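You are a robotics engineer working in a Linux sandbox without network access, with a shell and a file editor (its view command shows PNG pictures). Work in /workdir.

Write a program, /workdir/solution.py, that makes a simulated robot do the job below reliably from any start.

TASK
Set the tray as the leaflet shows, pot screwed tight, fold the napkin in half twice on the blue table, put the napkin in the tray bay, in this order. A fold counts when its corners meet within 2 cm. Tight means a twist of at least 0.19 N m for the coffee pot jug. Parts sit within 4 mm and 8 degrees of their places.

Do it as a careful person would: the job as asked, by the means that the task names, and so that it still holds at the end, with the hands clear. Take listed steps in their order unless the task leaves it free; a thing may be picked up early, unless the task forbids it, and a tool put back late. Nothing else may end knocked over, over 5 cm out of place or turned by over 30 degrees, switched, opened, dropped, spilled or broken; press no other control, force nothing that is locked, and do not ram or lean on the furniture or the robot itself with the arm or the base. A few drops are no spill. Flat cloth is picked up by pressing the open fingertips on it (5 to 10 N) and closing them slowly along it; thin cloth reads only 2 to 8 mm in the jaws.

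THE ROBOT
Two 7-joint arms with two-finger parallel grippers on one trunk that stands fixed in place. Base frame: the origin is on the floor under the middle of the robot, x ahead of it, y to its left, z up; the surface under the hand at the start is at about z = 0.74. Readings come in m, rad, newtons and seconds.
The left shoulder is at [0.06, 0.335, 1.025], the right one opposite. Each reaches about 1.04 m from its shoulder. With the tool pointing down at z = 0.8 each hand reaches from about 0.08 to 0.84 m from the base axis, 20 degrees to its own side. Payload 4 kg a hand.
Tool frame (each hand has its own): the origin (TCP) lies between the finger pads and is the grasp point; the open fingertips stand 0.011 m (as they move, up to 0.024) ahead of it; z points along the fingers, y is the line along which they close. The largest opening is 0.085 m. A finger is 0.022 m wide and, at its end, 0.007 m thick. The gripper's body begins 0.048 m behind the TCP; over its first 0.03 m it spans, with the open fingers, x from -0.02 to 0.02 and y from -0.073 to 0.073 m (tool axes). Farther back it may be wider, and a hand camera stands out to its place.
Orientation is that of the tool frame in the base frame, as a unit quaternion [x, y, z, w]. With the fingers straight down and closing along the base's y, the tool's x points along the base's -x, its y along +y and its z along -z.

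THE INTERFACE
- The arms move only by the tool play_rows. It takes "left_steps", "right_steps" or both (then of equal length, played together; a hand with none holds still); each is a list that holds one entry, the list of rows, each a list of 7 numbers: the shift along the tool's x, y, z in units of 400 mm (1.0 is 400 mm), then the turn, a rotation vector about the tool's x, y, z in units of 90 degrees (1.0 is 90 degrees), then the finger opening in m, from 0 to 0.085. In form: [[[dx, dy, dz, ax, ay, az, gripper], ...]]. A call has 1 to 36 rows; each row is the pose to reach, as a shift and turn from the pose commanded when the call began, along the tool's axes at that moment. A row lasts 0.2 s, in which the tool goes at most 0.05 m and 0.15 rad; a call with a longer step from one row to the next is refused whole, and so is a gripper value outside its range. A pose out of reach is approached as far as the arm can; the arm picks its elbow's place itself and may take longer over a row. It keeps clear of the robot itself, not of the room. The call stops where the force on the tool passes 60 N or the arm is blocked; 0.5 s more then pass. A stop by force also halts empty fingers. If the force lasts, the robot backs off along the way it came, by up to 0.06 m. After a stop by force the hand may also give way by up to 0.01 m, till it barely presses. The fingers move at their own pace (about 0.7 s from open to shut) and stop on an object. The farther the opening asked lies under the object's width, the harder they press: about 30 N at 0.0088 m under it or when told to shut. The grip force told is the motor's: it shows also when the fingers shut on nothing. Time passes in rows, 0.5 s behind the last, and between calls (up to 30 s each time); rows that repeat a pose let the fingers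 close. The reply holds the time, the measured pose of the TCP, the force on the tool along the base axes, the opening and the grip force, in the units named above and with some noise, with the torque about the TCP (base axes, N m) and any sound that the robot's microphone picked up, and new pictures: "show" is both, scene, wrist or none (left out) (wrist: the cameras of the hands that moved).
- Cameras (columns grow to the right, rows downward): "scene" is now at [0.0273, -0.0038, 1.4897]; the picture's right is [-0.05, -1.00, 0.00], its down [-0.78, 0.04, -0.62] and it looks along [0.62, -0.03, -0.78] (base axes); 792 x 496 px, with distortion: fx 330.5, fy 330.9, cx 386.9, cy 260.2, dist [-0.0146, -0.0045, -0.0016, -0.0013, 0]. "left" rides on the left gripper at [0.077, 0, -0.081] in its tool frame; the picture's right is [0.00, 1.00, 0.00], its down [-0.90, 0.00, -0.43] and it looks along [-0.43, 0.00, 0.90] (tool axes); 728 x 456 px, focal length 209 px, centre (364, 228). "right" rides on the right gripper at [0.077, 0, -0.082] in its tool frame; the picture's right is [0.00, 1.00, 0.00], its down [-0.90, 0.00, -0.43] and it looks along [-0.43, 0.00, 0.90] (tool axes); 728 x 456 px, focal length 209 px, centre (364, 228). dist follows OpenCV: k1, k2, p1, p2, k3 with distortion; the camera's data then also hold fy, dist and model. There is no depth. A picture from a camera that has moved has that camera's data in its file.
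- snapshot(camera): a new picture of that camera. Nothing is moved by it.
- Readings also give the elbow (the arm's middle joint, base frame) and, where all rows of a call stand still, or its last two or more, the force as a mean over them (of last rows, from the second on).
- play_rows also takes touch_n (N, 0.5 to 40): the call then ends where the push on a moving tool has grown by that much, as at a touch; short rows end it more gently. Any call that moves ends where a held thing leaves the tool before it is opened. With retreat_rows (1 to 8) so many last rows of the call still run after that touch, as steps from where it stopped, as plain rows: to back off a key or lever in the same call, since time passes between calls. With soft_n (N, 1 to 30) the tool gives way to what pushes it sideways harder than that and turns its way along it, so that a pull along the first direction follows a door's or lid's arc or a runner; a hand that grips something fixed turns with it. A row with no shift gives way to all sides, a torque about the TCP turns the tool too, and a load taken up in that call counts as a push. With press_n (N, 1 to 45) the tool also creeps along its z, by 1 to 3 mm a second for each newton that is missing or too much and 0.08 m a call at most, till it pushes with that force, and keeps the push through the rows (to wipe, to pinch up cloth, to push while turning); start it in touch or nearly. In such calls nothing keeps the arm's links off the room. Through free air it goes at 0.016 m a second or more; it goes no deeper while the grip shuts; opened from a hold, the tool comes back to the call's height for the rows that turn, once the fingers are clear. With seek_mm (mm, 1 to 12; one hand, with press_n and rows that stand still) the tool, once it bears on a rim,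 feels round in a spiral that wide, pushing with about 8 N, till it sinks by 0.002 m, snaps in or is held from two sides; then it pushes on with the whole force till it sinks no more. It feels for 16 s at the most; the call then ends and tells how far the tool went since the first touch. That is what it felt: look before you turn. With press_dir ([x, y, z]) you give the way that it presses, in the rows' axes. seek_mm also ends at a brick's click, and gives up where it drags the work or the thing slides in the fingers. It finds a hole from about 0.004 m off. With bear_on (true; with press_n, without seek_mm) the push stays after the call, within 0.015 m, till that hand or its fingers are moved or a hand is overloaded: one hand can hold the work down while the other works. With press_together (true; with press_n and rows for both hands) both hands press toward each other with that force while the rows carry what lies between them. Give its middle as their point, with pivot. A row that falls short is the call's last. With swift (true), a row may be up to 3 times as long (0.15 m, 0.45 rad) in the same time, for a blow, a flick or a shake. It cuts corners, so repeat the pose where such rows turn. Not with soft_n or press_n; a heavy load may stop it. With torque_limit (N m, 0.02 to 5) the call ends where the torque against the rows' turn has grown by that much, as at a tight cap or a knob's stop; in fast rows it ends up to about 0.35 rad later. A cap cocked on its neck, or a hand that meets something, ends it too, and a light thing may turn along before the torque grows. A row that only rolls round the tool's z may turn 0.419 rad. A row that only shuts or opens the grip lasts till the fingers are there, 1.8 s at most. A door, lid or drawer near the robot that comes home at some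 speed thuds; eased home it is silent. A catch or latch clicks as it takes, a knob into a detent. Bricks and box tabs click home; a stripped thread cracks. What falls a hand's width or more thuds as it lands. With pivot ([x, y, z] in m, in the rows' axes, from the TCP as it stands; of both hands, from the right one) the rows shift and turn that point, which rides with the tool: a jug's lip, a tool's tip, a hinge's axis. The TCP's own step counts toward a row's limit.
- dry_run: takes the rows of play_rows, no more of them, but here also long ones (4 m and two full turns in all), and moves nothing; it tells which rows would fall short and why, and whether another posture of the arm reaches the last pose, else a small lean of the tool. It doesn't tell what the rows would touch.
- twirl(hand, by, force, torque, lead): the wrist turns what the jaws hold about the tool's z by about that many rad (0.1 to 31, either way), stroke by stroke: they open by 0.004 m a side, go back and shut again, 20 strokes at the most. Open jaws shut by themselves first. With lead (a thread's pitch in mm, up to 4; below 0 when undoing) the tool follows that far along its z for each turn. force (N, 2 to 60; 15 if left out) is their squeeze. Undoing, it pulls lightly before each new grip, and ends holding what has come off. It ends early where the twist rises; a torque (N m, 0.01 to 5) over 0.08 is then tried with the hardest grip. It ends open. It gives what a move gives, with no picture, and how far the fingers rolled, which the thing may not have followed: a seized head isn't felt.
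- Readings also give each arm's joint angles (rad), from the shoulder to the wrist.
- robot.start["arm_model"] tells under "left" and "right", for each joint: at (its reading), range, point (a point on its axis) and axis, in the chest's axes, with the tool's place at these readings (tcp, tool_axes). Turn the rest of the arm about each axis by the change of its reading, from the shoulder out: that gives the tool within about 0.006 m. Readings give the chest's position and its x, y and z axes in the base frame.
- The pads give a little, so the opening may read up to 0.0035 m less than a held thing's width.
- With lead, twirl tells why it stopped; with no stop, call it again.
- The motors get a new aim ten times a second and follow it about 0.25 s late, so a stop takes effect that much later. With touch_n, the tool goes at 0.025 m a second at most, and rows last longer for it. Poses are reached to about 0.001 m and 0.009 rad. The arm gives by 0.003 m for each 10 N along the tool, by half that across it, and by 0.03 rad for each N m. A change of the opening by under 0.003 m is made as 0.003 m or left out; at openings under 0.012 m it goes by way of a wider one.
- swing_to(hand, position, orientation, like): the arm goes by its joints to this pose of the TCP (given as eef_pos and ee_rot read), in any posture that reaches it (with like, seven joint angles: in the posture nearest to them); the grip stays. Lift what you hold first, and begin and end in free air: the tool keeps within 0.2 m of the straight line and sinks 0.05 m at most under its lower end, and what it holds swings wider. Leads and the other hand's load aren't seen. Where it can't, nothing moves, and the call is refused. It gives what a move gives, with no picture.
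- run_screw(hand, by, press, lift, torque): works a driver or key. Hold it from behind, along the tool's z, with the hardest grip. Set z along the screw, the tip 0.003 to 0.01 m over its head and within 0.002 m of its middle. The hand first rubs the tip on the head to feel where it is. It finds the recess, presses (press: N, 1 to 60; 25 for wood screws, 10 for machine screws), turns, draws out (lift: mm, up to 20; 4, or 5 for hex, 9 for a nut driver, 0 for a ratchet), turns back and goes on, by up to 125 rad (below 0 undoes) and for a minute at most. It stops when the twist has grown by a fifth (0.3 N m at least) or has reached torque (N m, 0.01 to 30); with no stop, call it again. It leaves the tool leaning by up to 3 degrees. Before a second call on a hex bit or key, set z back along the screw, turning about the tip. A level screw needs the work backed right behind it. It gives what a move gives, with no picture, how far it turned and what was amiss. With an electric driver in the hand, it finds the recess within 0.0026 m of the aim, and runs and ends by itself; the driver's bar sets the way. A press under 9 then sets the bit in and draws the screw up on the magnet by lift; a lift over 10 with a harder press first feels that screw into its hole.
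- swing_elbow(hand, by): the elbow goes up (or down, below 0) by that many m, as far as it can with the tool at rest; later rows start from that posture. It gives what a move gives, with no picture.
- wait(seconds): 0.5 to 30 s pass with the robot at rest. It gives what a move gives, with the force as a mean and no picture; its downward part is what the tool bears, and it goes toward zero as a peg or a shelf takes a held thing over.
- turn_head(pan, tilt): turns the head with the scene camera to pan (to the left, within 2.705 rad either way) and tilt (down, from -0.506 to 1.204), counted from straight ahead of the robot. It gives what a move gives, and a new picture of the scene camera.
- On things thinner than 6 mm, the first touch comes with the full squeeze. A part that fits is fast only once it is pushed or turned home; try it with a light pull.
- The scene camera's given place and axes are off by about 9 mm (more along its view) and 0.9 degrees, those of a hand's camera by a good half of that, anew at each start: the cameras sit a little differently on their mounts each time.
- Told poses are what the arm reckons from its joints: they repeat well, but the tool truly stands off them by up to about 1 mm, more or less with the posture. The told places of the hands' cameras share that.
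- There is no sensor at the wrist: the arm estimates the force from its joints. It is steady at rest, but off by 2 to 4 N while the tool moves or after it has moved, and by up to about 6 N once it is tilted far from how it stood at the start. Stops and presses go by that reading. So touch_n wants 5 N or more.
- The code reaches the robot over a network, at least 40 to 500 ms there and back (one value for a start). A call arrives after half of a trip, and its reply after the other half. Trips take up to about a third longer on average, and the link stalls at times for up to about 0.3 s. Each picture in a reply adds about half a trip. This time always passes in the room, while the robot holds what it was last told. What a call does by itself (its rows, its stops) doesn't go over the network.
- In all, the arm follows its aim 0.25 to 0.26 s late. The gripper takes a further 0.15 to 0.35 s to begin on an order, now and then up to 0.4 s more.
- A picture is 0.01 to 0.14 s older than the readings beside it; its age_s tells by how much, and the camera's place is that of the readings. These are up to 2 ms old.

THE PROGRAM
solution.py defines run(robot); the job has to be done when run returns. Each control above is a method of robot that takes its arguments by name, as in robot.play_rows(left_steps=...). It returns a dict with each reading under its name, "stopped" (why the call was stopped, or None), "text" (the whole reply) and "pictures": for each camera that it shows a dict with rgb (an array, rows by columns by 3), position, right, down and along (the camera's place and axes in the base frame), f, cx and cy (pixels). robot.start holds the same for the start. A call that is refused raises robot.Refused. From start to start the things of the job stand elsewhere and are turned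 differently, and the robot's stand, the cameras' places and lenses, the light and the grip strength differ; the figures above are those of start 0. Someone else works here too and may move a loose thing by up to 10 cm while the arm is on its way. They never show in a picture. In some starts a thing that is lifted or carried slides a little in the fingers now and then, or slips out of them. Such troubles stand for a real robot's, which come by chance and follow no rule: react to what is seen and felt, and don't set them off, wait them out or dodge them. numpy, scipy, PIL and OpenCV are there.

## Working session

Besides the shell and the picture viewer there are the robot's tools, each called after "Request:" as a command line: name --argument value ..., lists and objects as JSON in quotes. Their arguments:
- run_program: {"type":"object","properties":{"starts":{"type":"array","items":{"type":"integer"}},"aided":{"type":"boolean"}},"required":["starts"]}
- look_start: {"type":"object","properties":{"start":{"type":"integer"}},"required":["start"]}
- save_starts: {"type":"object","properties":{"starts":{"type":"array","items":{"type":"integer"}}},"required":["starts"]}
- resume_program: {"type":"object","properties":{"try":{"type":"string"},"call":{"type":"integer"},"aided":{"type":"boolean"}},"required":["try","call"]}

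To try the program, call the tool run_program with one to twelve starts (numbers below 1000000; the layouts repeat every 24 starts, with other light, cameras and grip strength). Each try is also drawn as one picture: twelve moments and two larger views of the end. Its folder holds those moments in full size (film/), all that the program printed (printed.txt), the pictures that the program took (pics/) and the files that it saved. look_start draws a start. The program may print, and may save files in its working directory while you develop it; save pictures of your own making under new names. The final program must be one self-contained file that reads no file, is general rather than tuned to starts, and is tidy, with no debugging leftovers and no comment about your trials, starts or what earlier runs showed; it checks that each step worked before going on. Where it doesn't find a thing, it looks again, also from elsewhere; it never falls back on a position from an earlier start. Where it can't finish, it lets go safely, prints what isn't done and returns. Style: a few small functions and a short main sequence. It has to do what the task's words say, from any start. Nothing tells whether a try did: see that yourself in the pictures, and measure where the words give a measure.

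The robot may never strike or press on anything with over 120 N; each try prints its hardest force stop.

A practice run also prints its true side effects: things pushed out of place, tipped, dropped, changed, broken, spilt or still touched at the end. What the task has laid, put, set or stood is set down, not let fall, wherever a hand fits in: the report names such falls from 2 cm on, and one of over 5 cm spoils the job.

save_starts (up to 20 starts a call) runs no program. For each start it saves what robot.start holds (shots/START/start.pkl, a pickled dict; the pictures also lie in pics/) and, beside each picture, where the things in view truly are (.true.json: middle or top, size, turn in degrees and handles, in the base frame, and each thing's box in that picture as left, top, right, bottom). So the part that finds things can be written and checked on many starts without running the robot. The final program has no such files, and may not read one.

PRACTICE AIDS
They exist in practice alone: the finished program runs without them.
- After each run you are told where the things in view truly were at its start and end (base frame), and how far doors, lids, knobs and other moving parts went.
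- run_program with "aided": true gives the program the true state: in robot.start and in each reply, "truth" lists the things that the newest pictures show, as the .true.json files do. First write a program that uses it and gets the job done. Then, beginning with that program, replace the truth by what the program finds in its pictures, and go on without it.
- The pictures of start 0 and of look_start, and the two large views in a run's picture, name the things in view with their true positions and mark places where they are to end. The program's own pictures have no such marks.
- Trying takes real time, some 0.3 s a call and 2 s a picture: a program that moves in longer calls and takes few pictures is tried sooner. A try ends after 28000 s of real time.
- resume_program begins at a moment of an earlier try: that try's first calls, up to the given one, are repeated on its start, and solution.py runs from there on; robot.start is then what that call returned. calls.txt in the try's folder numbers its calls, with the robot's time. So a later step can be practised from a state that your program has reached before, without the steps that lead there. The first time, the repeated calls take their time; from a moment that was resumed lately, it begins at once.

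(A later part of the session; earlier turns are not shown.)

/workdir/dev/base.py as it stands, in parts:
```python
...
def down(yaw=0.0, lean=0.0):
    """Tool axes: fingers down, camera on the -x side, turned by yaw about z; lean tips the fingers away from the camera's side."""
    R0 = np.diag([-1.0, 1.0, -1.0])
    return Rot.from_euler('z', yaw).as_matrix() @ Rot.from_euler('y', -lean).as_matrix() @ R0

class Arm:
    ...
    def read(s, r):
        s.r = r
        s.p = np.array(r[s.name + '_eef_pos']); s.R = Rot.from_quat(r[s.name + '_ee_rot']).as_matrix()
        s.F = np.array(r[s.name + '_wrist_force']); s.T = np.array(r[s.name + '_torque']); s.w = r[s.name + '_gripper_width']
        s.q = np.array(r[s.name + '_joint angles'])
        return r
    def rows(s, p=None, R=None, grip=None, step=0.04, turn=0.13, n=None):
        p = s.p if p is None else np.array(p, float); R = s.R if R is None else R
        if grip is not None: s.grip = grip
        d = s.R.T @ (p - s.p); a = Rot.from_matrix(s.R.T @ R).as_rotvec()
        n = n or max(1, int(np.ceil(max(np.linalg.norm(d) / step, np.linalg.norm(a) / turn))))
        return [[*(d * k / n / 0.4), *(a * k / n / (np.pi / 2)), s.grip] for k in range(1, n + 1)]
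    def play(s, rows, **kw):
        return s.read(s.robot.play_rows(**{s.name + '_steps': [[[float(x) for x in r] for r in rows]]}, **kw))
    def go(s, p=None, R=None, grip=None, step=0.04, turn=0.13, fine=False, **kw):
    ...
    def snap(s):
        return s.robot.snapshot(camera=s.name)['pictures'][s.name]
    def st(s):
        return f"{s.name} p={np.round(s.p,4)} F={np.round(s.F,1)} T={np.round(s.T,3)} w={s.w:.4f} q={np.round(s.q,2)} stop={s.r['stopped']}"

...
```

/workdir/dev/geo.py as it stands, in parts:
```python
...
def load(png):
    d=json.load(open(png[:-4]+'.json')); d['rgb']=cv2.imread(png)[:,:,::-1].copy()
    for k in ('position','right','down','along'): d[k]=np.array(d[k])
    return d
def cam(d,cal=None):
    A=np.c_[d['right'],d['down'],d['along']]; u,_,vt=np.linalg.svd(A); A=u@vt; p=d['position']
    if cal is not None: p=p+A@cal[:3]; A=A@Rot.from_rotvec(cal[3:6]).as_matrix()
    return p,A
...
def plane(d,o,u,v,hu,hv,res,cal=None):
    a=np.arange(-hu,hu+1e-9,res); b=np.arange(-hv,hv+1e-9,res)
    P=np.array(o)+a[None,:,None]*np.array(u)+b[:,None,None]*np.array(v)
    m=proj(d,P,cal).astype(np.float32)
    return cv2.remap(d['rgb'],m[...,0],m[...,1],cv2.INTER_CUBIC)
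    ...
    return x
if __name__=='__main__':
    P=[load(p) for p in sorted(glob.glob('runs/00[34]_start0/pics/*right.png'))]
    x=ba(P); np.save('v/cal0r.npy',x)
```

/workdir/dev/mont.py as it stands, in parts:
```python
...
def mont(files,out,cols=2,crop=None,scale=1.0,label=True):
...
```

```bash
cd /workdir; cat > dev/meas.py <<'E'
import sys; sys.path.insert(0,'dev')
from geo import *; from mont import mont
cal=np.load('v/cal0r.npy')
def grid(im,hu,hv,res,step,off=(0,0),sv=1):
    im=im.copy(); o=im.copy()
    for a in np.arange(-200,200,step):
        x=int(round((a/1e3+hu)/res)); y=int(round((a/1e3+hv)/res))
        cv2.line(o,(x,0),(x,9999),(0,255,0),1); cv2.line(o,(0,y),(9999,y),(0,255,0),1)
    im=cv2.addWeighted(im,0.75,o,0.25,0)
    for a in np.arange(-200,200,step*2):
        x=int(round((a/1e3+hu)/res)); y=int(round((a/1e3+hv)/res))
        cv2.putText(im,str(a+off[0]),(x-8,10),0,0.38,(255,255,0),1); cv2.putText(im,str(sv*a+off[1]),(0,y+4),0,0.38,(255,255,0),1)
    return im[:,:,::-1]
def side(png,c,h=0.04,hu=0.045,zc=0.035,cal=cal,res=0.00018):
    d=load(png); p,_=cam(d,cal); v=np.r_[c[0]-p[0],c[1]-p[1],0]; v/=np.linalg.norm(v); u=np.array([v[1],-v[0],0])
    return grid(plane(d,[c[0],c[1],0.74+zc],u,[0,0,-1],hu,h,res,cal),hu,h,res,5,(0,int(zc*1e3)),-1)
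def top(png,c,z,h=0.045,cal=cal,res=0.00018):
    d=load(png); return grid(plane(d,[c[0],c[1],z],[0,-1,0],[-1,0,0],h,h,res,cal),h,h,res,5)
if __name__=='__main__':
    R='runs/004_start0/pics/'; Q='runs/003_start0/pics/'
    mont([side(R+'028_right.png',(.522,-.329)),side(R+'031_right.png',(.53,-.155)),side(R+'031_right.png',(.53,-.225)),side(R+'039_right.png',(.537,.089)),
      side(R+'035_right.png',(.532,-.05),0.045,zc=0.04),side(R+'039_right.png',(.626,.066)),side(R+'035_right.png',(.706,.012)),side(Q+'043_right.png',(.812,.027))],'v/a.png',4)
E
python3 dev/meas.py
```

```text
(no output)
```

View /workdir/v/a.png

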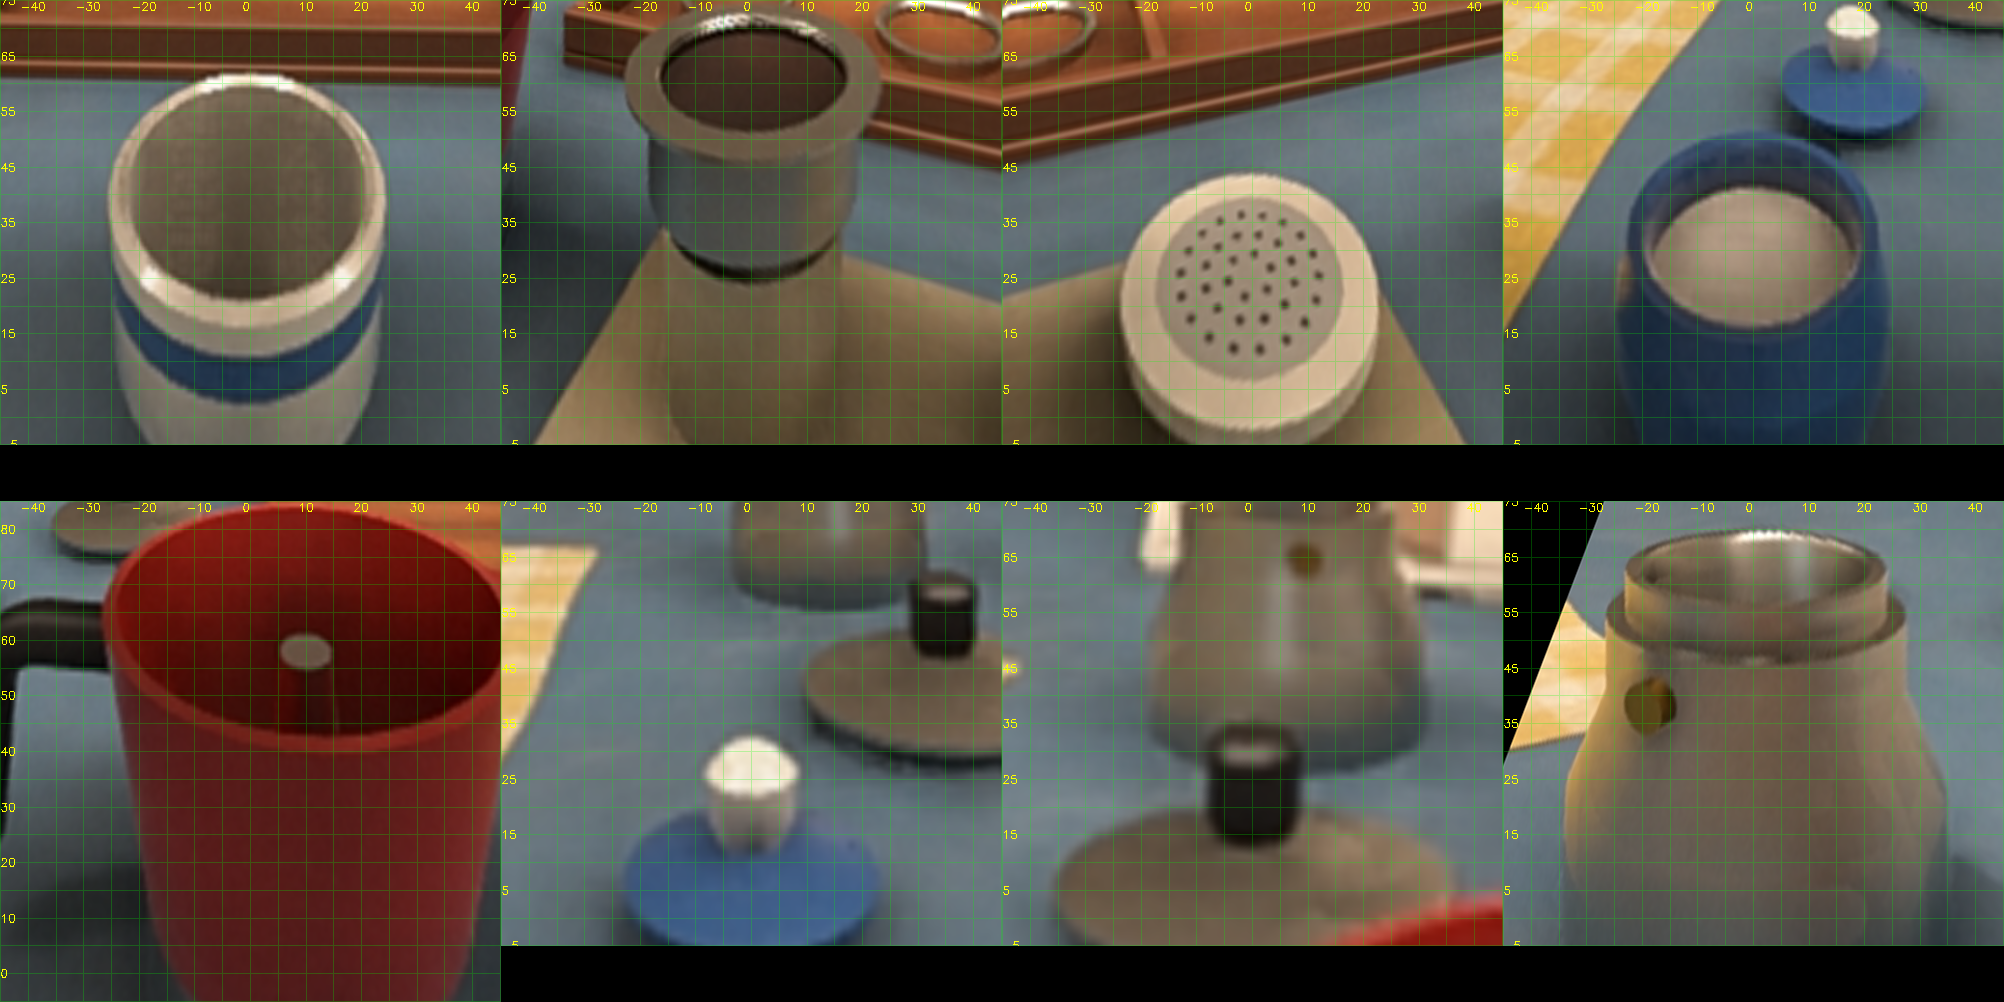

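```bash
cd /workdir; cat > dev/m2.py <<'E'
from meas import *
Q='runs/003_start0/pics/';R='runs/004_start0/pics/'
mont([top(Q+'033_right.png',(.72+.06,-.25+.14),.750,0.05,res=.0002),top(Q+'033_right.png',(.72+.07,-.25+.07),.750,0.05,res=.0002),top(Q+'036_right.png',(.72-.06,-.25+.15),.750,0.05,res=.0002),top(Q+'036_right.png',(.72-.06,-.25+.07),.750,0.05,res=.0002),
 top(Q+'019_right.png',(.532,-.06),.81,0.07,res=.00028),top(Q+'015_right.png',(.537,.089),.776),top(Q+'029_right.png',(.522,-.329),.784),top(Q+'022_right.png',(.53,-.155),.804)],'v/a.png',4)
E
cd dev; cd ..; PYTHONPATH=dev python3 dev/m2.py
```

```text
Traceback (most recent call last):
  File "/workdir/dev/m2.py", line 1, in <module>
    from meas import *
  File "/workdir/dev/meas.py", line 2, in <module>
    from geo import *; from mont import mont
    ^^^^^^^^^^^^^^^^^
  File "/workdir/dev/geo.py", line 1, in <module>
    import json,cv2,numpy as np,glob
ModuleNotFoundError: No module named 'cv2'
```

View /workdir/v/a.png

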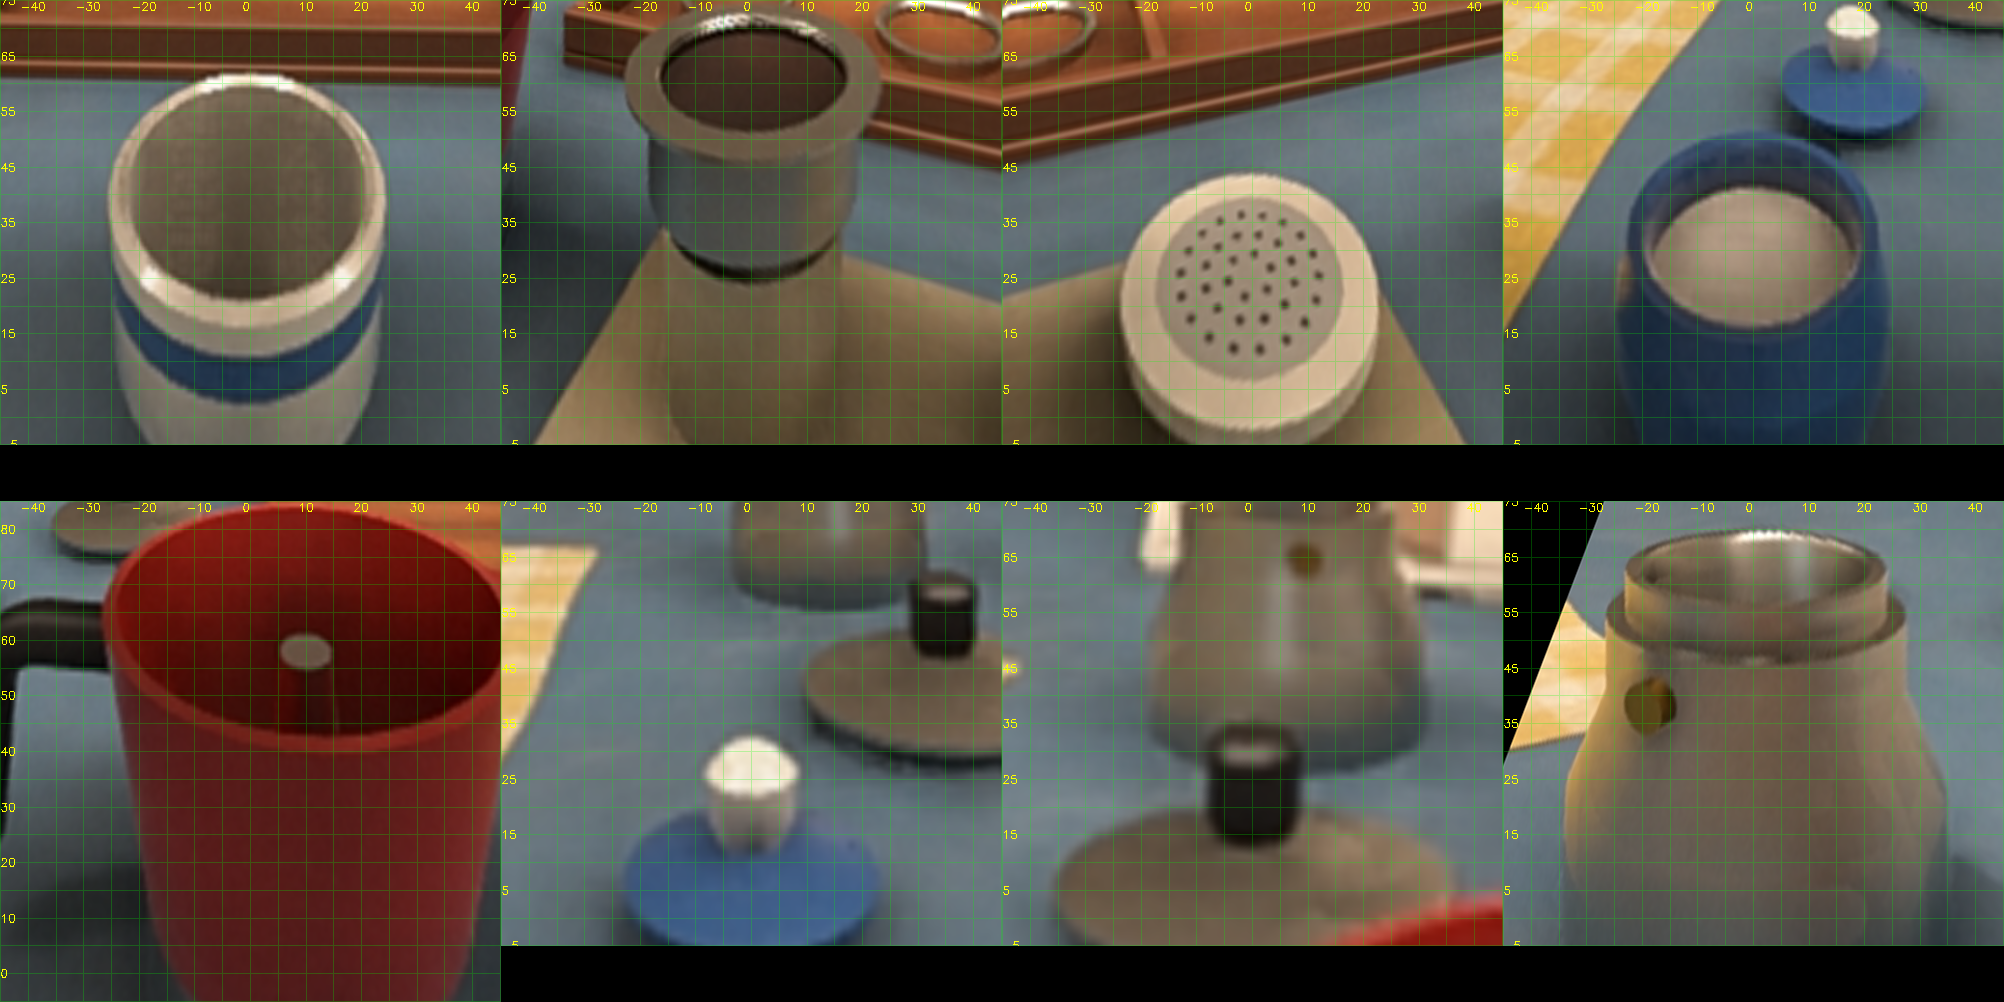

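```bash
cd /workdir; python3 dev/m2.py
```

```text
(no output)
```

View /workdir/v/a.png

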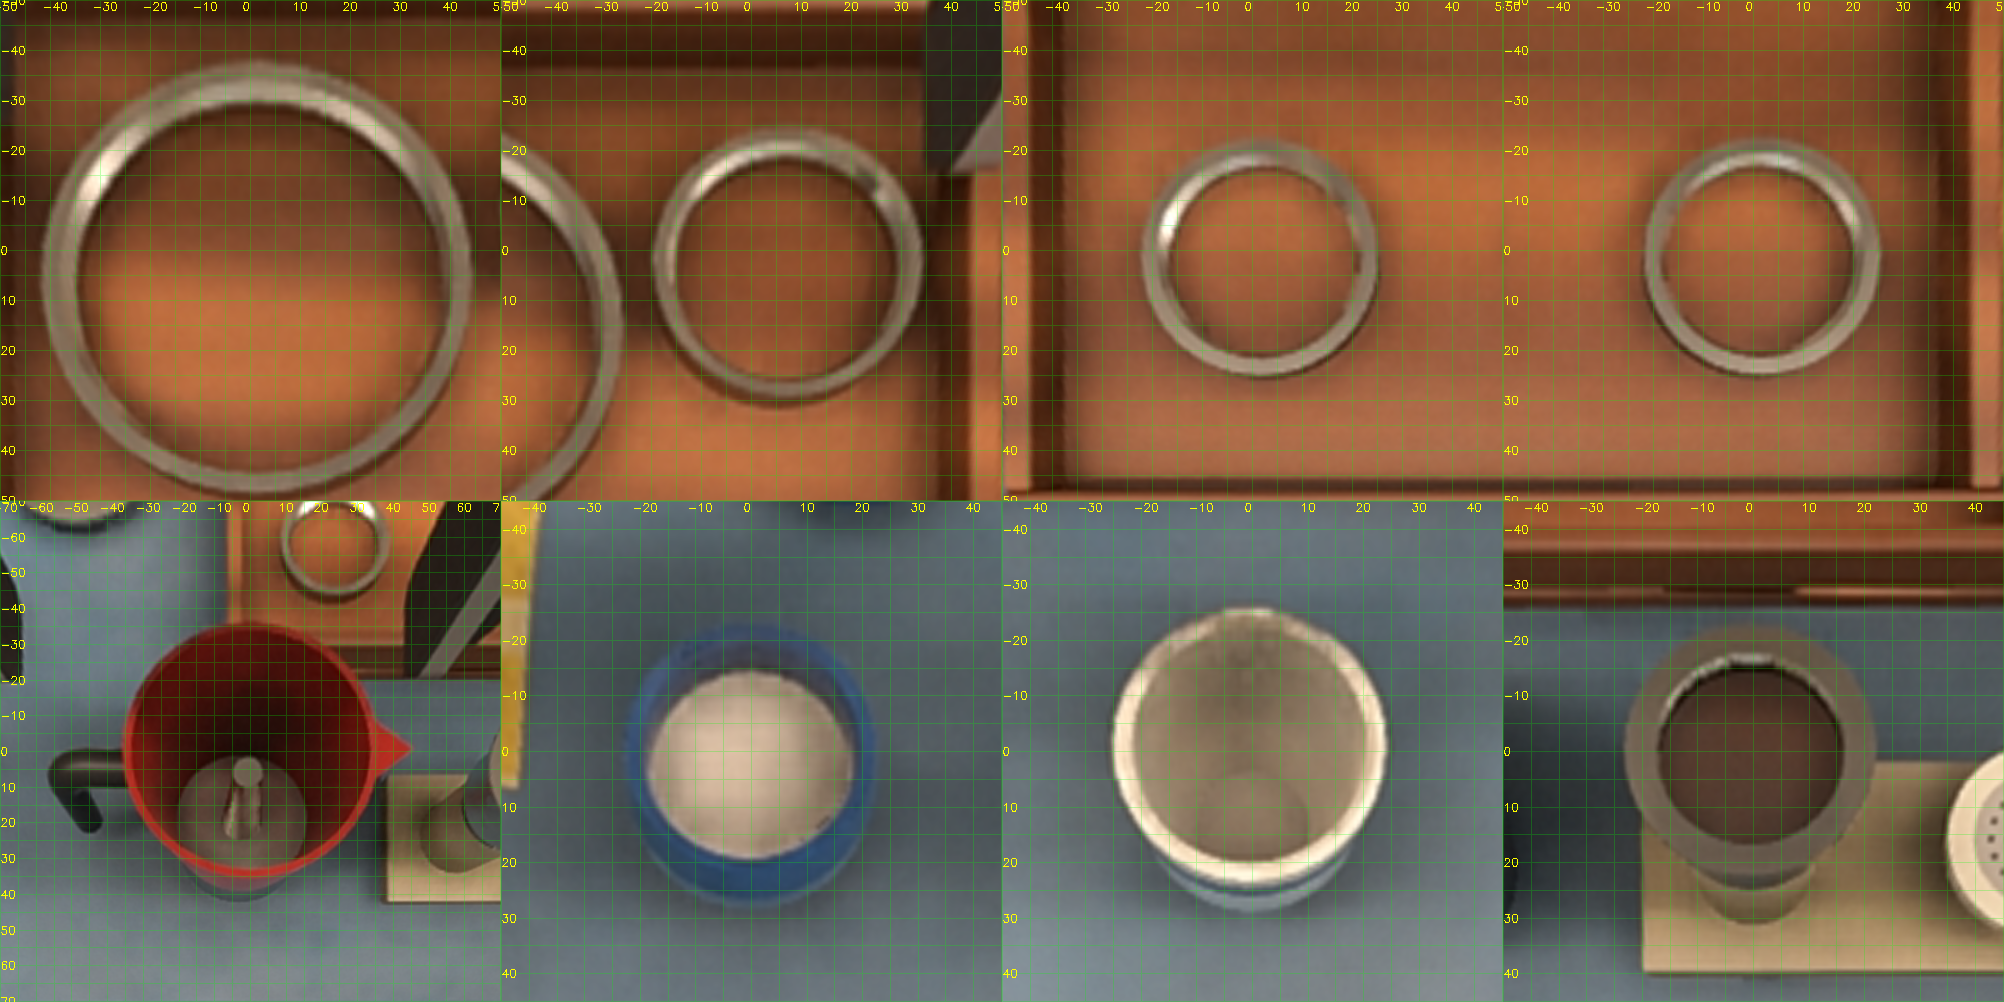

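```bash
cd /workdir
cat >> dev/base.py <<'E'

def pose(head, lean):
    """camera on top; fingers lean toward heading"""
    return down(np.pi + head, -lean)
def tip(w): return 0.024 - (0.057 - np.sqrt(0.057**2 - max(w/2 - 0.0063, 0)**2))
def at(pt, R, w, depth): return np.array(pt, float) - R[:, 2] * (tip(w) - depth)
def heading(arm, p): return np.arctan2(p[1] - (0.335 if arm.name == 'left' else -0.335), p[0] - 0.06)
def look(robot):
    r = robot.snapshot(camera='scene'); return r
def tell(r, *names):
    for t in r['truth']:
        if any(n in t['name'] for n in names): print('   ', t['name'], t.get('centre'), 'yaw', t.get('yaw'), 'tilt', t.get('tilt'), t.get('foot_top_z'), {k: v for k, v in t.items() if k not in ('name','centre','yaw','tilt','foot_top_z','size','box')})
UP = np.array([0, 0, 1.0])
def flip(A):
    s = 1 if A.name == 'left' else -1
    A.go([0.45, 0.35 * s, 1.0], down(1.5 * s)); A.go([0.45, 0.35 * s, 1.0], down(3.0 * s, -0.3))
E
cat > dev/e3.py <<'E'
def carry(robot, A, name, src, dst, w, depth, lean=0.45, hs=None, hd=None, op=0.018, over=0.05, release=True, squeeze=0.005):
    R = pose(heading(A, src) if hs is None else hs, lean)
    p = at(src, R, w, depth)
    A.go(np.r_[p[:2], 0.93], R, grip=min(0.085, w + op)); A.go(p + 0.03 * UP, R, fine=True); A.go(p, R, step=0.01); print(name, 'at', A.st())
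    A.play(A.rows(grip=w - squeeze)); print(' grip', A.st(), A.r[A.name + '_grip_force'])
    R2 = pose(heading(A, dst) if hd is None else hd, lean); p2 = at(dst, R2, w, depth)
    zc = max(p[2] + 0.09, p2[2] + over)
    A.go(np.r_[p[:2], zc], R, step=0.02); A.snap()
    A.go(np.r_[p2[:2], zc], R2); A.go(p2 + over * UP, R2, fine=True); print(' over', A.st()); A.snap()
    A.go(p2 + 0.012 * UP, R2, step=0.01, touch_n=8); print(' near', A.st())
    A.go(p2 - 0.004 * UP, R2, step=0.003, touch_n=6); print(' down', A.st(), 'dz', A.p - p2)
    if release:
        A.play(A.rows(grip=w + 0.012)); A.go(A.p + 0.06 * UP, step=0.02); r = robot.snapshot(camera=A.name); tell(r, name)
def run(robot):
    L, A = Arm(robot, 'left'), Arm(robot, 'right')
    T = robot.start['truth']
    def th(n, i=0): return [t for t in T if t['name'] == n][i]
    def xy(n, i=0): return np.array(th(n, i)['centre'][:2])
    flip(L); flip(A)
    pot = xy('coffee tray') + [0.055, 0.139]
    carry(robot, A, 'boiler', [*xy('coffee pot boiler'), 0.74 + 0.053], [*pot, 0.745 + 0.053], 0.054, 0.004, over=0.03)
    carry(robot, A, 'funnel', [*xy('coffee funnel'), th('coffee funnel')['foot_top_z'][1] - 0.001], [*pot, 0.745 + 0.065], 0.046, 0.005, over=0.06)
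    carry(robot, A, 'gasket', [*xy('filter gasket'), 0.7635], [*pot, 0.745 + 0.069], 0.046, 0.003, over=0.02)
    y = np.radians(th('coffee pot jug')['yaw']); c = xy('coffee pot jug') - 0.010 * np.array([np.cos(y), np.sin(y)])
    h = (y + np.pi / 2) % np.pi - np.pi / 2
    carry(robot, A, 'jug', [*c, 0.74 + 0.068], [*pot, 0.745 + 0.054 + 0.068], 0.072, 0.012, lean=0, hs=h, hd=0.5, over=0.04, release=False)
    r = robot.snapshot(camera='scene'); tell(r, 'pot', 'funnel', 'gasket'); print(A.r['text'])
E
cat dev/base.py dev/e3.py > solution.py
```

```text
(no output)
```

Request:
run_program --starts '[2]' --aided true

```text
start 2: the program ran to its end; ended at 95 s after 66 calls; force stops 0; side effects: cafe jug is still touched; picture: runs/005_start2/film.png
truly, at the start (base frame, m): coffee pot boiler middle [0.703, 0.123, 0.772], turned -106.0 degrees; coffee funnel middle [0.445, -0.117, 0.765], turned -4.0 degrees; filter gasket middle [0.41, -0.194, 0.762], turned -89.0 degrees; coffee pot lid middle [0.6, 0.07, 0.757], turned -90.0 degrees; demitasse middle [0.424, -0.275, 0.762], turned -94.0 degrees; demitasse middle [0.419, -0.346, 0.762], turned -2.0 degrees; blue sugar bowl middle [0.447, 0.119, 0.758], turned -54.0 degrees; sugar bowl lid middle [0.522, 0.14, 0.755], turned -95.0 degrees; coffee pot jug middle [0.422, 0.011, 0.775], turned -155.0 degrees; napkin middle [0.539, 0.376, 0.74], its own corners [[0.402, 0.551, 0.741], [0.366, 0.251, 0.741], [0.667, 0.208, 0.741], [0.703, 0.508, 0.742]], 100% lying open; blue table top [0.715, 0.05, 0.74], turned -90.0 degrees; tray bay top [0.62, -0.282, 0.745], turned -90.0 degrees; funnel rest middle [0.41, -0.159, 0.759], turned -89.0 degrees; coffee tray middle [0.62, -0.2, 0.75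], turned -90.0 degrees
truly, at the end (base frame, m): coffee pot boiler middle [0.776, 0.116, 0.772], turned -106.0 degrees; coffee funnel middle [0.677, -0.059, 0.771], turned -11.0 degrees; filter gasket middle [0.678, -0.057, 0.796], turned -87.0 degrees; coffee pot lid middle [0.6, 0.07, 0.757], turned -90.0 degrees; demitasse middle [0.424, -0.275, 0.762], turned -94.0 degrees; demitasse middle [0.419, -0.346, 0.762], turned -2.0 degrees; blue sugar bowl middle [0.447, 0.119, 0.758], turned -54.0 degrees; sugar bowl lid middle [0.522, 0.14, 0.755], turned -95.0 degrees; coffee pot jug middle [0.667, -0.064, 0.83], turned -151.0 degrees; napkin middle [0.539, 0.376, 0.74], its own corners [[0.402, 0.551, 0.741], [0.366, 0.251, 0.741], [0.667, 0.208, 0.741], [0.703, 0.508, 0.742]], 100% lying open; blue table top [0.715, 0.05, 0.74], turned -90.0 degrees; tray bay top [0.62, -0.282, 0.745], turned -90.0 degrees; coffee tray middle [0.62, -0.2, 0.75], turned -90.0 degrees; coffee tray leaflet middle [0.889, -0.183, 0.873], turned -89.0 degrees; funnel rest middle [0.41, -0.159, 0.759], turned -89.0 degrees
22  1.49 -1.7  -0.99  2.22] stop=None
 near right p=[ 0.668  -0.0649  0.8422] F=[-0.6  0.9 -0.5] T=[-0.03 -0.14 -0.06] w=0.0440 q=[-0.16  1.14 -1.21  1.5  -1.68 -0.97  2.22] stop=None
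 down right p=[ 0.6674 -0.0631  0.8269] F=[-2.3  1.3  0.2] T=[-0.02 -0.4  -0.13] w=0.0440 q=[-0.16  1.16 -1.2   1.51 -1.64 -0.96  2.19] stop=None dz [-0.00025015  0.00117457 -0.00375711]
    filter gasket [0.674, -0.06, 0.796] yaw -87.0 tilt 0 [0.793, 0.799] {}
jug at right p=[0.4312 0.0148 0.8112] F=[-1.4  0.6 -0.1] T=[-0.08 -0.18 -0.1 ] w=0.0851 q=[ 0.14  1.12 -1.22  1.58 -2.04 -1.26  2.01] stop=None
 grip right p=[0.4317 0.0149 0.8119] F=[-1.1  0.9 -0.1] T=[-0.11 -0.15 -0.1 ] w=0.0728 q=[ 0.14  1.12 -1.22  1.59 -2.04 -1.25  2.  ] stop=None 19.8
 over right p=[ 0.6746 -0.0615  0.9112] F=[-0.7  0.1 -0.8] T=[-0.02  0.04 -0.16] w=0.0728 q=[ 0.16  1.2  -1.24  0.64 -2.04 -1.67  2.88] stop=None
 near right p=[ 0.6746 -0.0609  0.8822] F=[-1.1  0.9 -1.2] T=[-0.13 -0.16 -0.01] w=0.0728 q=[ 0.15  1.24 -1.24  0.67 -2.03 -1.64  2.87] stop=None
 down right p=[ 0.6753 -0.0607  0.8682] F=[-1.1  1.7  1.6] T=[ 0.08 -0.32 -0.09] w=0.0728 q=[ 0.14  1.26 -1.24  0.7  -2.03 -1.61  2.86] stop=None dz [ 0.0003     0.0003    -0.0024509]
    coffee pot boiler [0.776, 0.116, 0.772] yaw -106.0 tilt 0 [0.74, 0.804] {}
    coffee funnel [0.677, -0.059, 0.771] yaw -11.0 tilt 5 [0.743, 0.798] {}
    filter gasket [0.678, -0.057, 0.796] yaw -87.0 tilt 5 [0.791, 0.802] {}
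    coffee pot lid [0.6, 0.07, 0.757] yaw -90.0 tilt 0 [0.74, 0.774] {}
    coffee pot jug [0.667, -0.064, 0.83] yaw -151.0 tilt 3 [0.792, 0.868] {}
    funnel rest [0.41, -0.159, 0.759] yaw -89.0 tilt 0 [0.74, 0.779] {}
time: 94.5
left_eef_pos: [0.4502, 0.3498, 1.0002]
left_ee_rot: [0.986, -0.073, 0.152, 0.008]
left_wrist_force: [-0.3, 1.0, 0.1]
left_torque: [-0.25, -0.02, -0.17]
left_gripper_width: 0.0851
left_grip_force: 0.0
left_joint angles: [-0.574, 0.077, -0.494, 1.998, -0.037, 0.777, 0.255]
left_elbow: [0.0809, 0.3509, 1.4451]
right_eef_pos: [0.6753, -0.0607, 0.8682]
right_ee_rot: [0.969, 0.248, -0.001, 0.0]
right_wrist_force: [-1.1, 1.7, 1.6]
right_torque: [0.08, -0.32, -0.09]
right_gripper_width: 0.0728
right_grip_force: 20.0
right_joint angles: [0.138, 1.257, -1.236, 0.695, -2.028, -1.607, 2.855]
right_elbow: [0.456, -0.2849, 1.1599]
right joints allow a turn about the tool's z of: [6.109, -0.175]
chest position: [0.0, 0.0001, 1.0246]
chest axes: [[1.0, 0.0, 0.0], [0.0, 1.0, 0.0], [0.0, 0.0, 1.0]]
head pan, tilt: [0.072, 1.025]
```

```bash
cd /workdir; head -22 runs/005_start2/printed.txt | cut -c1-200
```

```text
boiler at right p=[0.6978 0.1189 0.8069] F=[-1.   1.7  1. ] T=[-0.2  -0.16 -0.17] w=0.0723 q=[ 0.5   1.08 -0.26  1.    0.36  0.65 -0.2 ] stop=None
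 grip right p=[0.6974 0.1191 0.8071] F=[-0.8  1.7  0.8] T=[-0.21 -0.14 -0.17] w=0.0493 q=[ 0.5   1.07 -0.26  1.    0.36  0.65 -0.2 ] stop=None 0.0
 over right p=[ 0.6686 -0.0634  0.8425] F=[-0.8  1.   0. ] T=[-0.17 -0.24 -0.15] w=0.0493 q=[ 0.3   0.78 -0.18  1.51  0.32  0.42 -0.25] stop=None
 near right p=[ 0.6682 -0.0633  0.8251] F=[-2.1  1.1  0.3] T=[-0.01 -0.35 -0.23] w=0.0493 q=[ 0.3   0.81 -0.18  1.52  0.32  0.38 -0.25] stop=None
 down right p=[ 0.6691 -0.0639  0.8087] F=[-1.6  0.8  0.4] T=[-0.03 -0.11 -0.05] w=0.0493 q=[ 0.31  0.84 -0.16  1.53  0.33  0.35 -0.25] stop=None dz [ 5.00162791e-04 -4.85453583e-05 -3.80482865e-03]
    coffee pot boiler [0.776, 0.116, 0.772] yaw -106.0 tilt 0 [0.74, 0.804] {}
funnel at right p=[ 0.4384 -0.1209  0.8024] F=[-1.1  1.1 -0.5] T=[-0.21 -0.19 -0.12] w=0.0632 q=[ 0.6   0.54  0.13  2.34  0.38 -0.2  -0.37] stop=None
 grip right p=[ 0.4384 -0.1208  0.8029] F=[-1.2  1.3 -0.8] T=[-0.21 -0.23 -0.11] w=0.0461 q=[ 0.6   0.54  0.13  2.34  0.38 -0.2  -0.37] stop=None 19.1
 over right p=[ 0.6684 -0.0646  0.8848] F=[-1.4  1.7 -0.4] T=[-0.17 -0.26 -0.15] w=0.0461 q=[ 0.26  0.72 -0.26  1.48  0.36  0.52 -0.28] stop=None
 near right p=[ 0.6683 -0.0641  0.8373] F=[-1.7  0.8  0.3] T=[-0.15 -0.29 -0.23] w=0.0461 q=[ 0.28  0.79 -0.22  1.52  0.38  0.41 -0.3 ] stop=None
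 down right p=[ 0.6685 -0.0637  0.8206] F=[-1.5  1.6  0.7] T=[-0.23 -0.27 -0.13] w=0.0461 q=[ 0.29  0.82 -0.2   1.53  0.39  0.38 -0.3 ] stop=None dz [ 5.52122573e-05  2.20533591e-04 -4.25622064e-03]
    coffee funnel [0.676, -0.06, 0.771] yaw -11.0 tilt 0 [0.746, 0.795] {}
    funnel rest [0.41, -0.159, 0.759] yaw -89.0 tilt 0 [0.74, 0.779] {}
gasket at right p=[ 0.4032 -0.1971  0.78  ] F=[-1.1  1.  -0.1] T=[-0.08 -0.27 -0.14] w=0.0643 q=[-0.41  1.07 -1.22  2.53 -1.09 -1.06  1.23] stop=None
 grip right p=[ 0.4031 -0.1969  0.7799] F=[-1.7  0.3  0.9] T=[-0.09 -0.3  -0.12] w=0.0440 q=[-0.41  1.07 -1.22  2.53 -1.09 -1.06  1.23] stop=None 7.7
 over right p=[ 0.668  -0.0647  0.8491] F=[-1.8  1.4 -0.1] T=[-0.14 -0.2  -0.16] w=0.0440 q=[-0.16  1.13 -1.22  1.49 -1.7  -0.99  2.22] stop=None
 near right p=[ 0.668  -0.0649  0.8422] F=[-0.6  0.9 -0.5] T=[-0.03 -0.14 -0.06] w=0.0440 q=[-0.16  1.14 -1.21  1.5  -1.68 -0.97  2.22] stop=None
 down right p=[ 0.6674 -0.0631  0.8269] F=[-2.3  1.3  0.2] T=[-0.02 -0.4  -0.13] w=0.0440 q=[-0.16  1.16 -1.2   1.51 -1.64 -0.96  2.19] stop=None dz [-0.00025015  0.00117457 -0.00375711]
    filter gasket [0.674, -0.06, 0.796] yaw -87.0 tilt 0 [0.793, 0.799] {}
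jug at right p=[0.4312 0.0148 0.8112] F=[-1.4  0.6 -0.1] T=[-0.08 -0.18 -0.1 ] w=0.0851 q=[ 0.14  1.12 -1.22  1.58 -2.04 -1.26  2.01] stop=None
 grip right p=[0.4317 0.0149 0.8119] F=[-1.1  0.9 -0.1] T=[-0.11 -0.15 -0.1 ] w=0.0728 q=[ 0.14  1.12 -1.22  1.59 -2.04 -1.25  2.  ] stop=None 19.8
 over right p=[ 0.6746 -0.0615  0.9112] F=[-0.7  0.1 -0.8] T=[-0.02  0.04 -0.16] w=0.0728 q=[ 0.16  1.2  -1.24  0.64 -2.04 -1.67  2.88] stop=None
```

View /workdir/runs/005_start2/film.png

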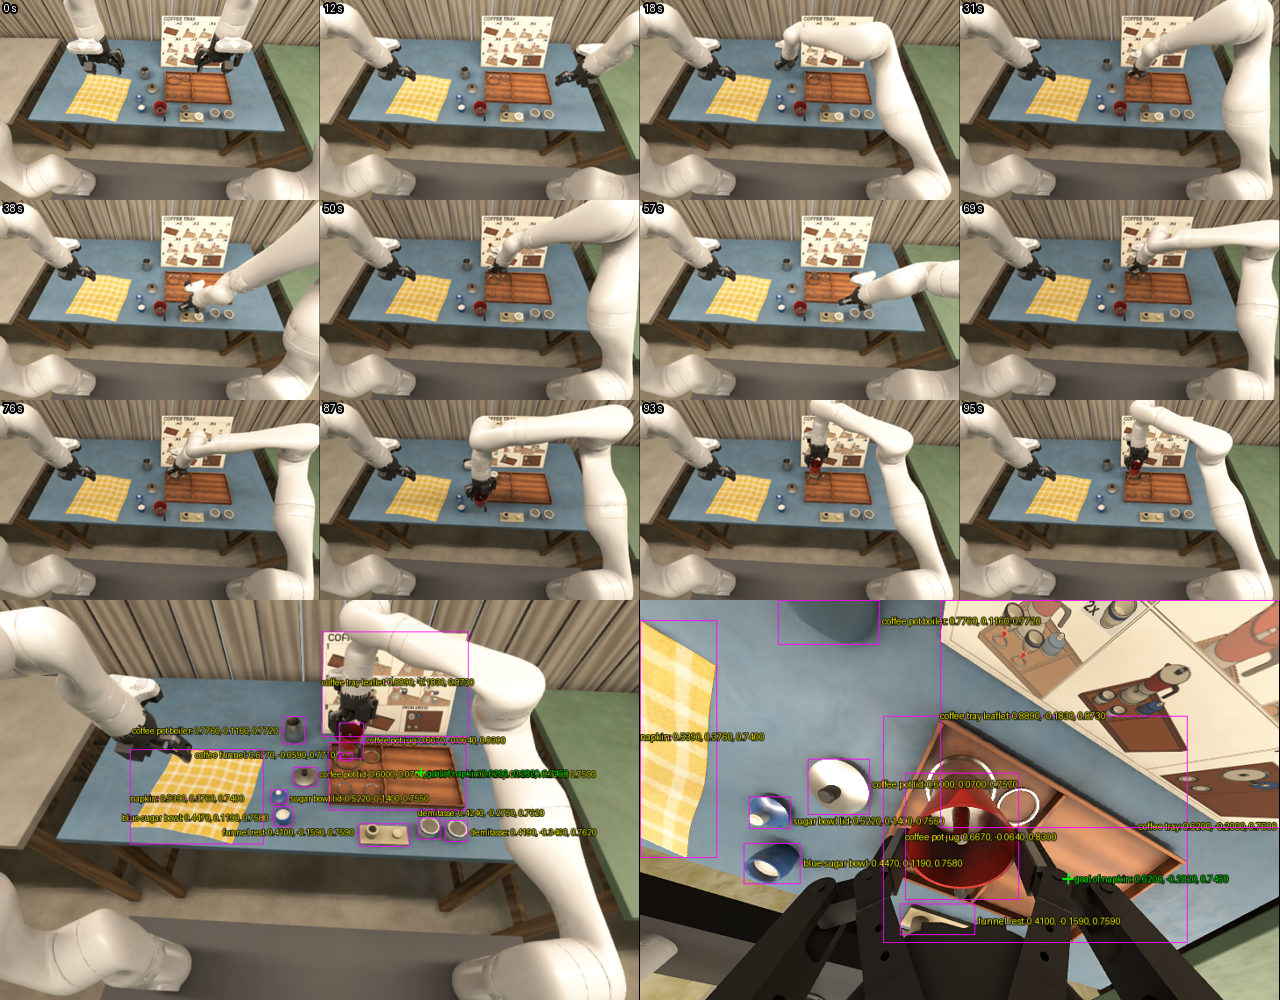

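```bash
cd /workdir; cat >> dev/base.py <<'E'
LIKE = {'right': [-0.3, 0.8, -1.0, 1.5, 0.8, 1.0, -0.7], 'left': [-0.3, 0.8, -1.0, 1.5, 0.8, 1.0, -0.7]}
def swing(A, p, R, like=None):
    return A.read(A.robot.swing_to(hand=A.name, position=[float(x) for x in p], orientation=Rot.from_matrix(R).as_quat().tolist(), like=like or LIKE[A.name]))
def find(robot, A, name, near):
    r = robot.snapshot(camera=A.name); c = [t for t in r['truth'] if t['name'] == name]
    t = min(c, key=lambda t: np.linalg.norm(np.array(t['centre'][:2]) - near[:2])); p = np.array(t['centre'][:2])
    if 'jug' in name: y = np.radians(t['yaw']); p = p - 0.010 * np.array([np.cos(y), np.sin(y)])
    return p
E
cat > dev/e3.py <<'E'
def carry(robot, A, name, src, dst, w, depth, lean=0.3, hs=None, hd=None, op=0.018, over=0.05, release=True, squeeze=0.005):
    src = np.array(src)
    for k in range(3):
        R = pose(heading(A, src) if hs is None else hs, lean)
        p = at(src, R, w, depth)
        A.go(np.r_[p[:2], max(0.87, A.p[2]) if k == 0 else 0.86], R, grip=min(0.085, w + op)); A.go(p + 0.035 * UP, R, fine=True)
        c = find(robot, A, name, src); d = np.linalg.norm(c - src[:2]); src[:2] = c
        if d < 0.002: break
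    A.go(p, R, step=0.01); print(name, 'at', A.st())
    A.play(A.rows(grip=w - squeeze)); print(' grip', A.st(), A.r[A.name + '_grip_force'])
    R2 = pose(heading(A, dst) if hd is None else hd, lean); p2 = at(dst, R2, w, depth)
    zc = max(p[2] + 0.09, p2[2] + over)
    A.go(np.r_[p[:2], zc], R, step=0.02); A.snap()
    A.go(np.r_[p2[:2], zc], R2); A.go(p2 + over * UP, R2, fine=True); print(' over', A.st()); A.snap()
    A.go(p2 + 0.012 * UP, R2, step=0.01, touch_n=8); print(' near', A.st())
    A.go(p2 - 0.004 * UP, R2, step=0.003, touch_n=6); print(' down', A.st(), 'dz', np.round(A.p - p2, 4))
    if release:
        A.play(A.rows(grip=w + 0.012)); A.go(A.p + 0.06 * UP, step=0.02); r = robot.snapshot(camera=A.name); tell(r, name)
def run(robot):
    L, A = Arm(robot, 'left'), Arm(robot, 'right')
    T = robot.start['truth']
    def th(n, i=0): return [t for t in T if t['name'] == n][i]
    def xy(n, i=0): return np.array(th(n, i)['centre'][:2])
    swing(L, [0.5, 0.4, 1.0], pose(0, 0.3)); swing(A, [0.5, -0.2, 1.0], pose(0, 0.3)); print(L.st()); print(A.st())
    pot = xy('coffee tray') + [0.055, 0.139]
    carry(robot, A, 'coffee pot boiler', [*xy('coffee pot boiler'), 0.74 + 0.053], [*pot, 0.745 + 0.053], 0.054, 0.004, over=0.03, lean=0.65)
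    carry(robot, A, 'coffee funnel', [*xy('coffee funnel'), th('coffee funnel')['foot_top_z'][1] - 0.001], [*pot, 0.745 + 0.065], 0.046, 0.005, over=0.06)
    carry(robot, A, 'filter gasket', [*xy('filter gasket'), 0.7635], [*pot, 0.745 + 0.069], 0.046, 0.003, over=0.02)
    y = np.radians(th('coffee pot jug')['yaw']); c = xy('coffee pot jug') - 0.010 * np.array([np.cos(y), np.sin(y)])
    h = (y + np.pi / 2) % np.pi - np.pi / 2
    carry(robot, A, 'coffee pot jug', [*c, 0.74 + 0.068], [*pot, 0.745 + 0.054 + 0.068], 0.072, 0.012, lean=0, hs=h, hd=0.5, over=0.04, release=False)
    r = robot.snapshot(camera='scene'); tell(r, 'pot', 'funnel', 'gasket')
E
cat dev/base.py dev/e3.py > solution.py
```

```text
(no output)
```

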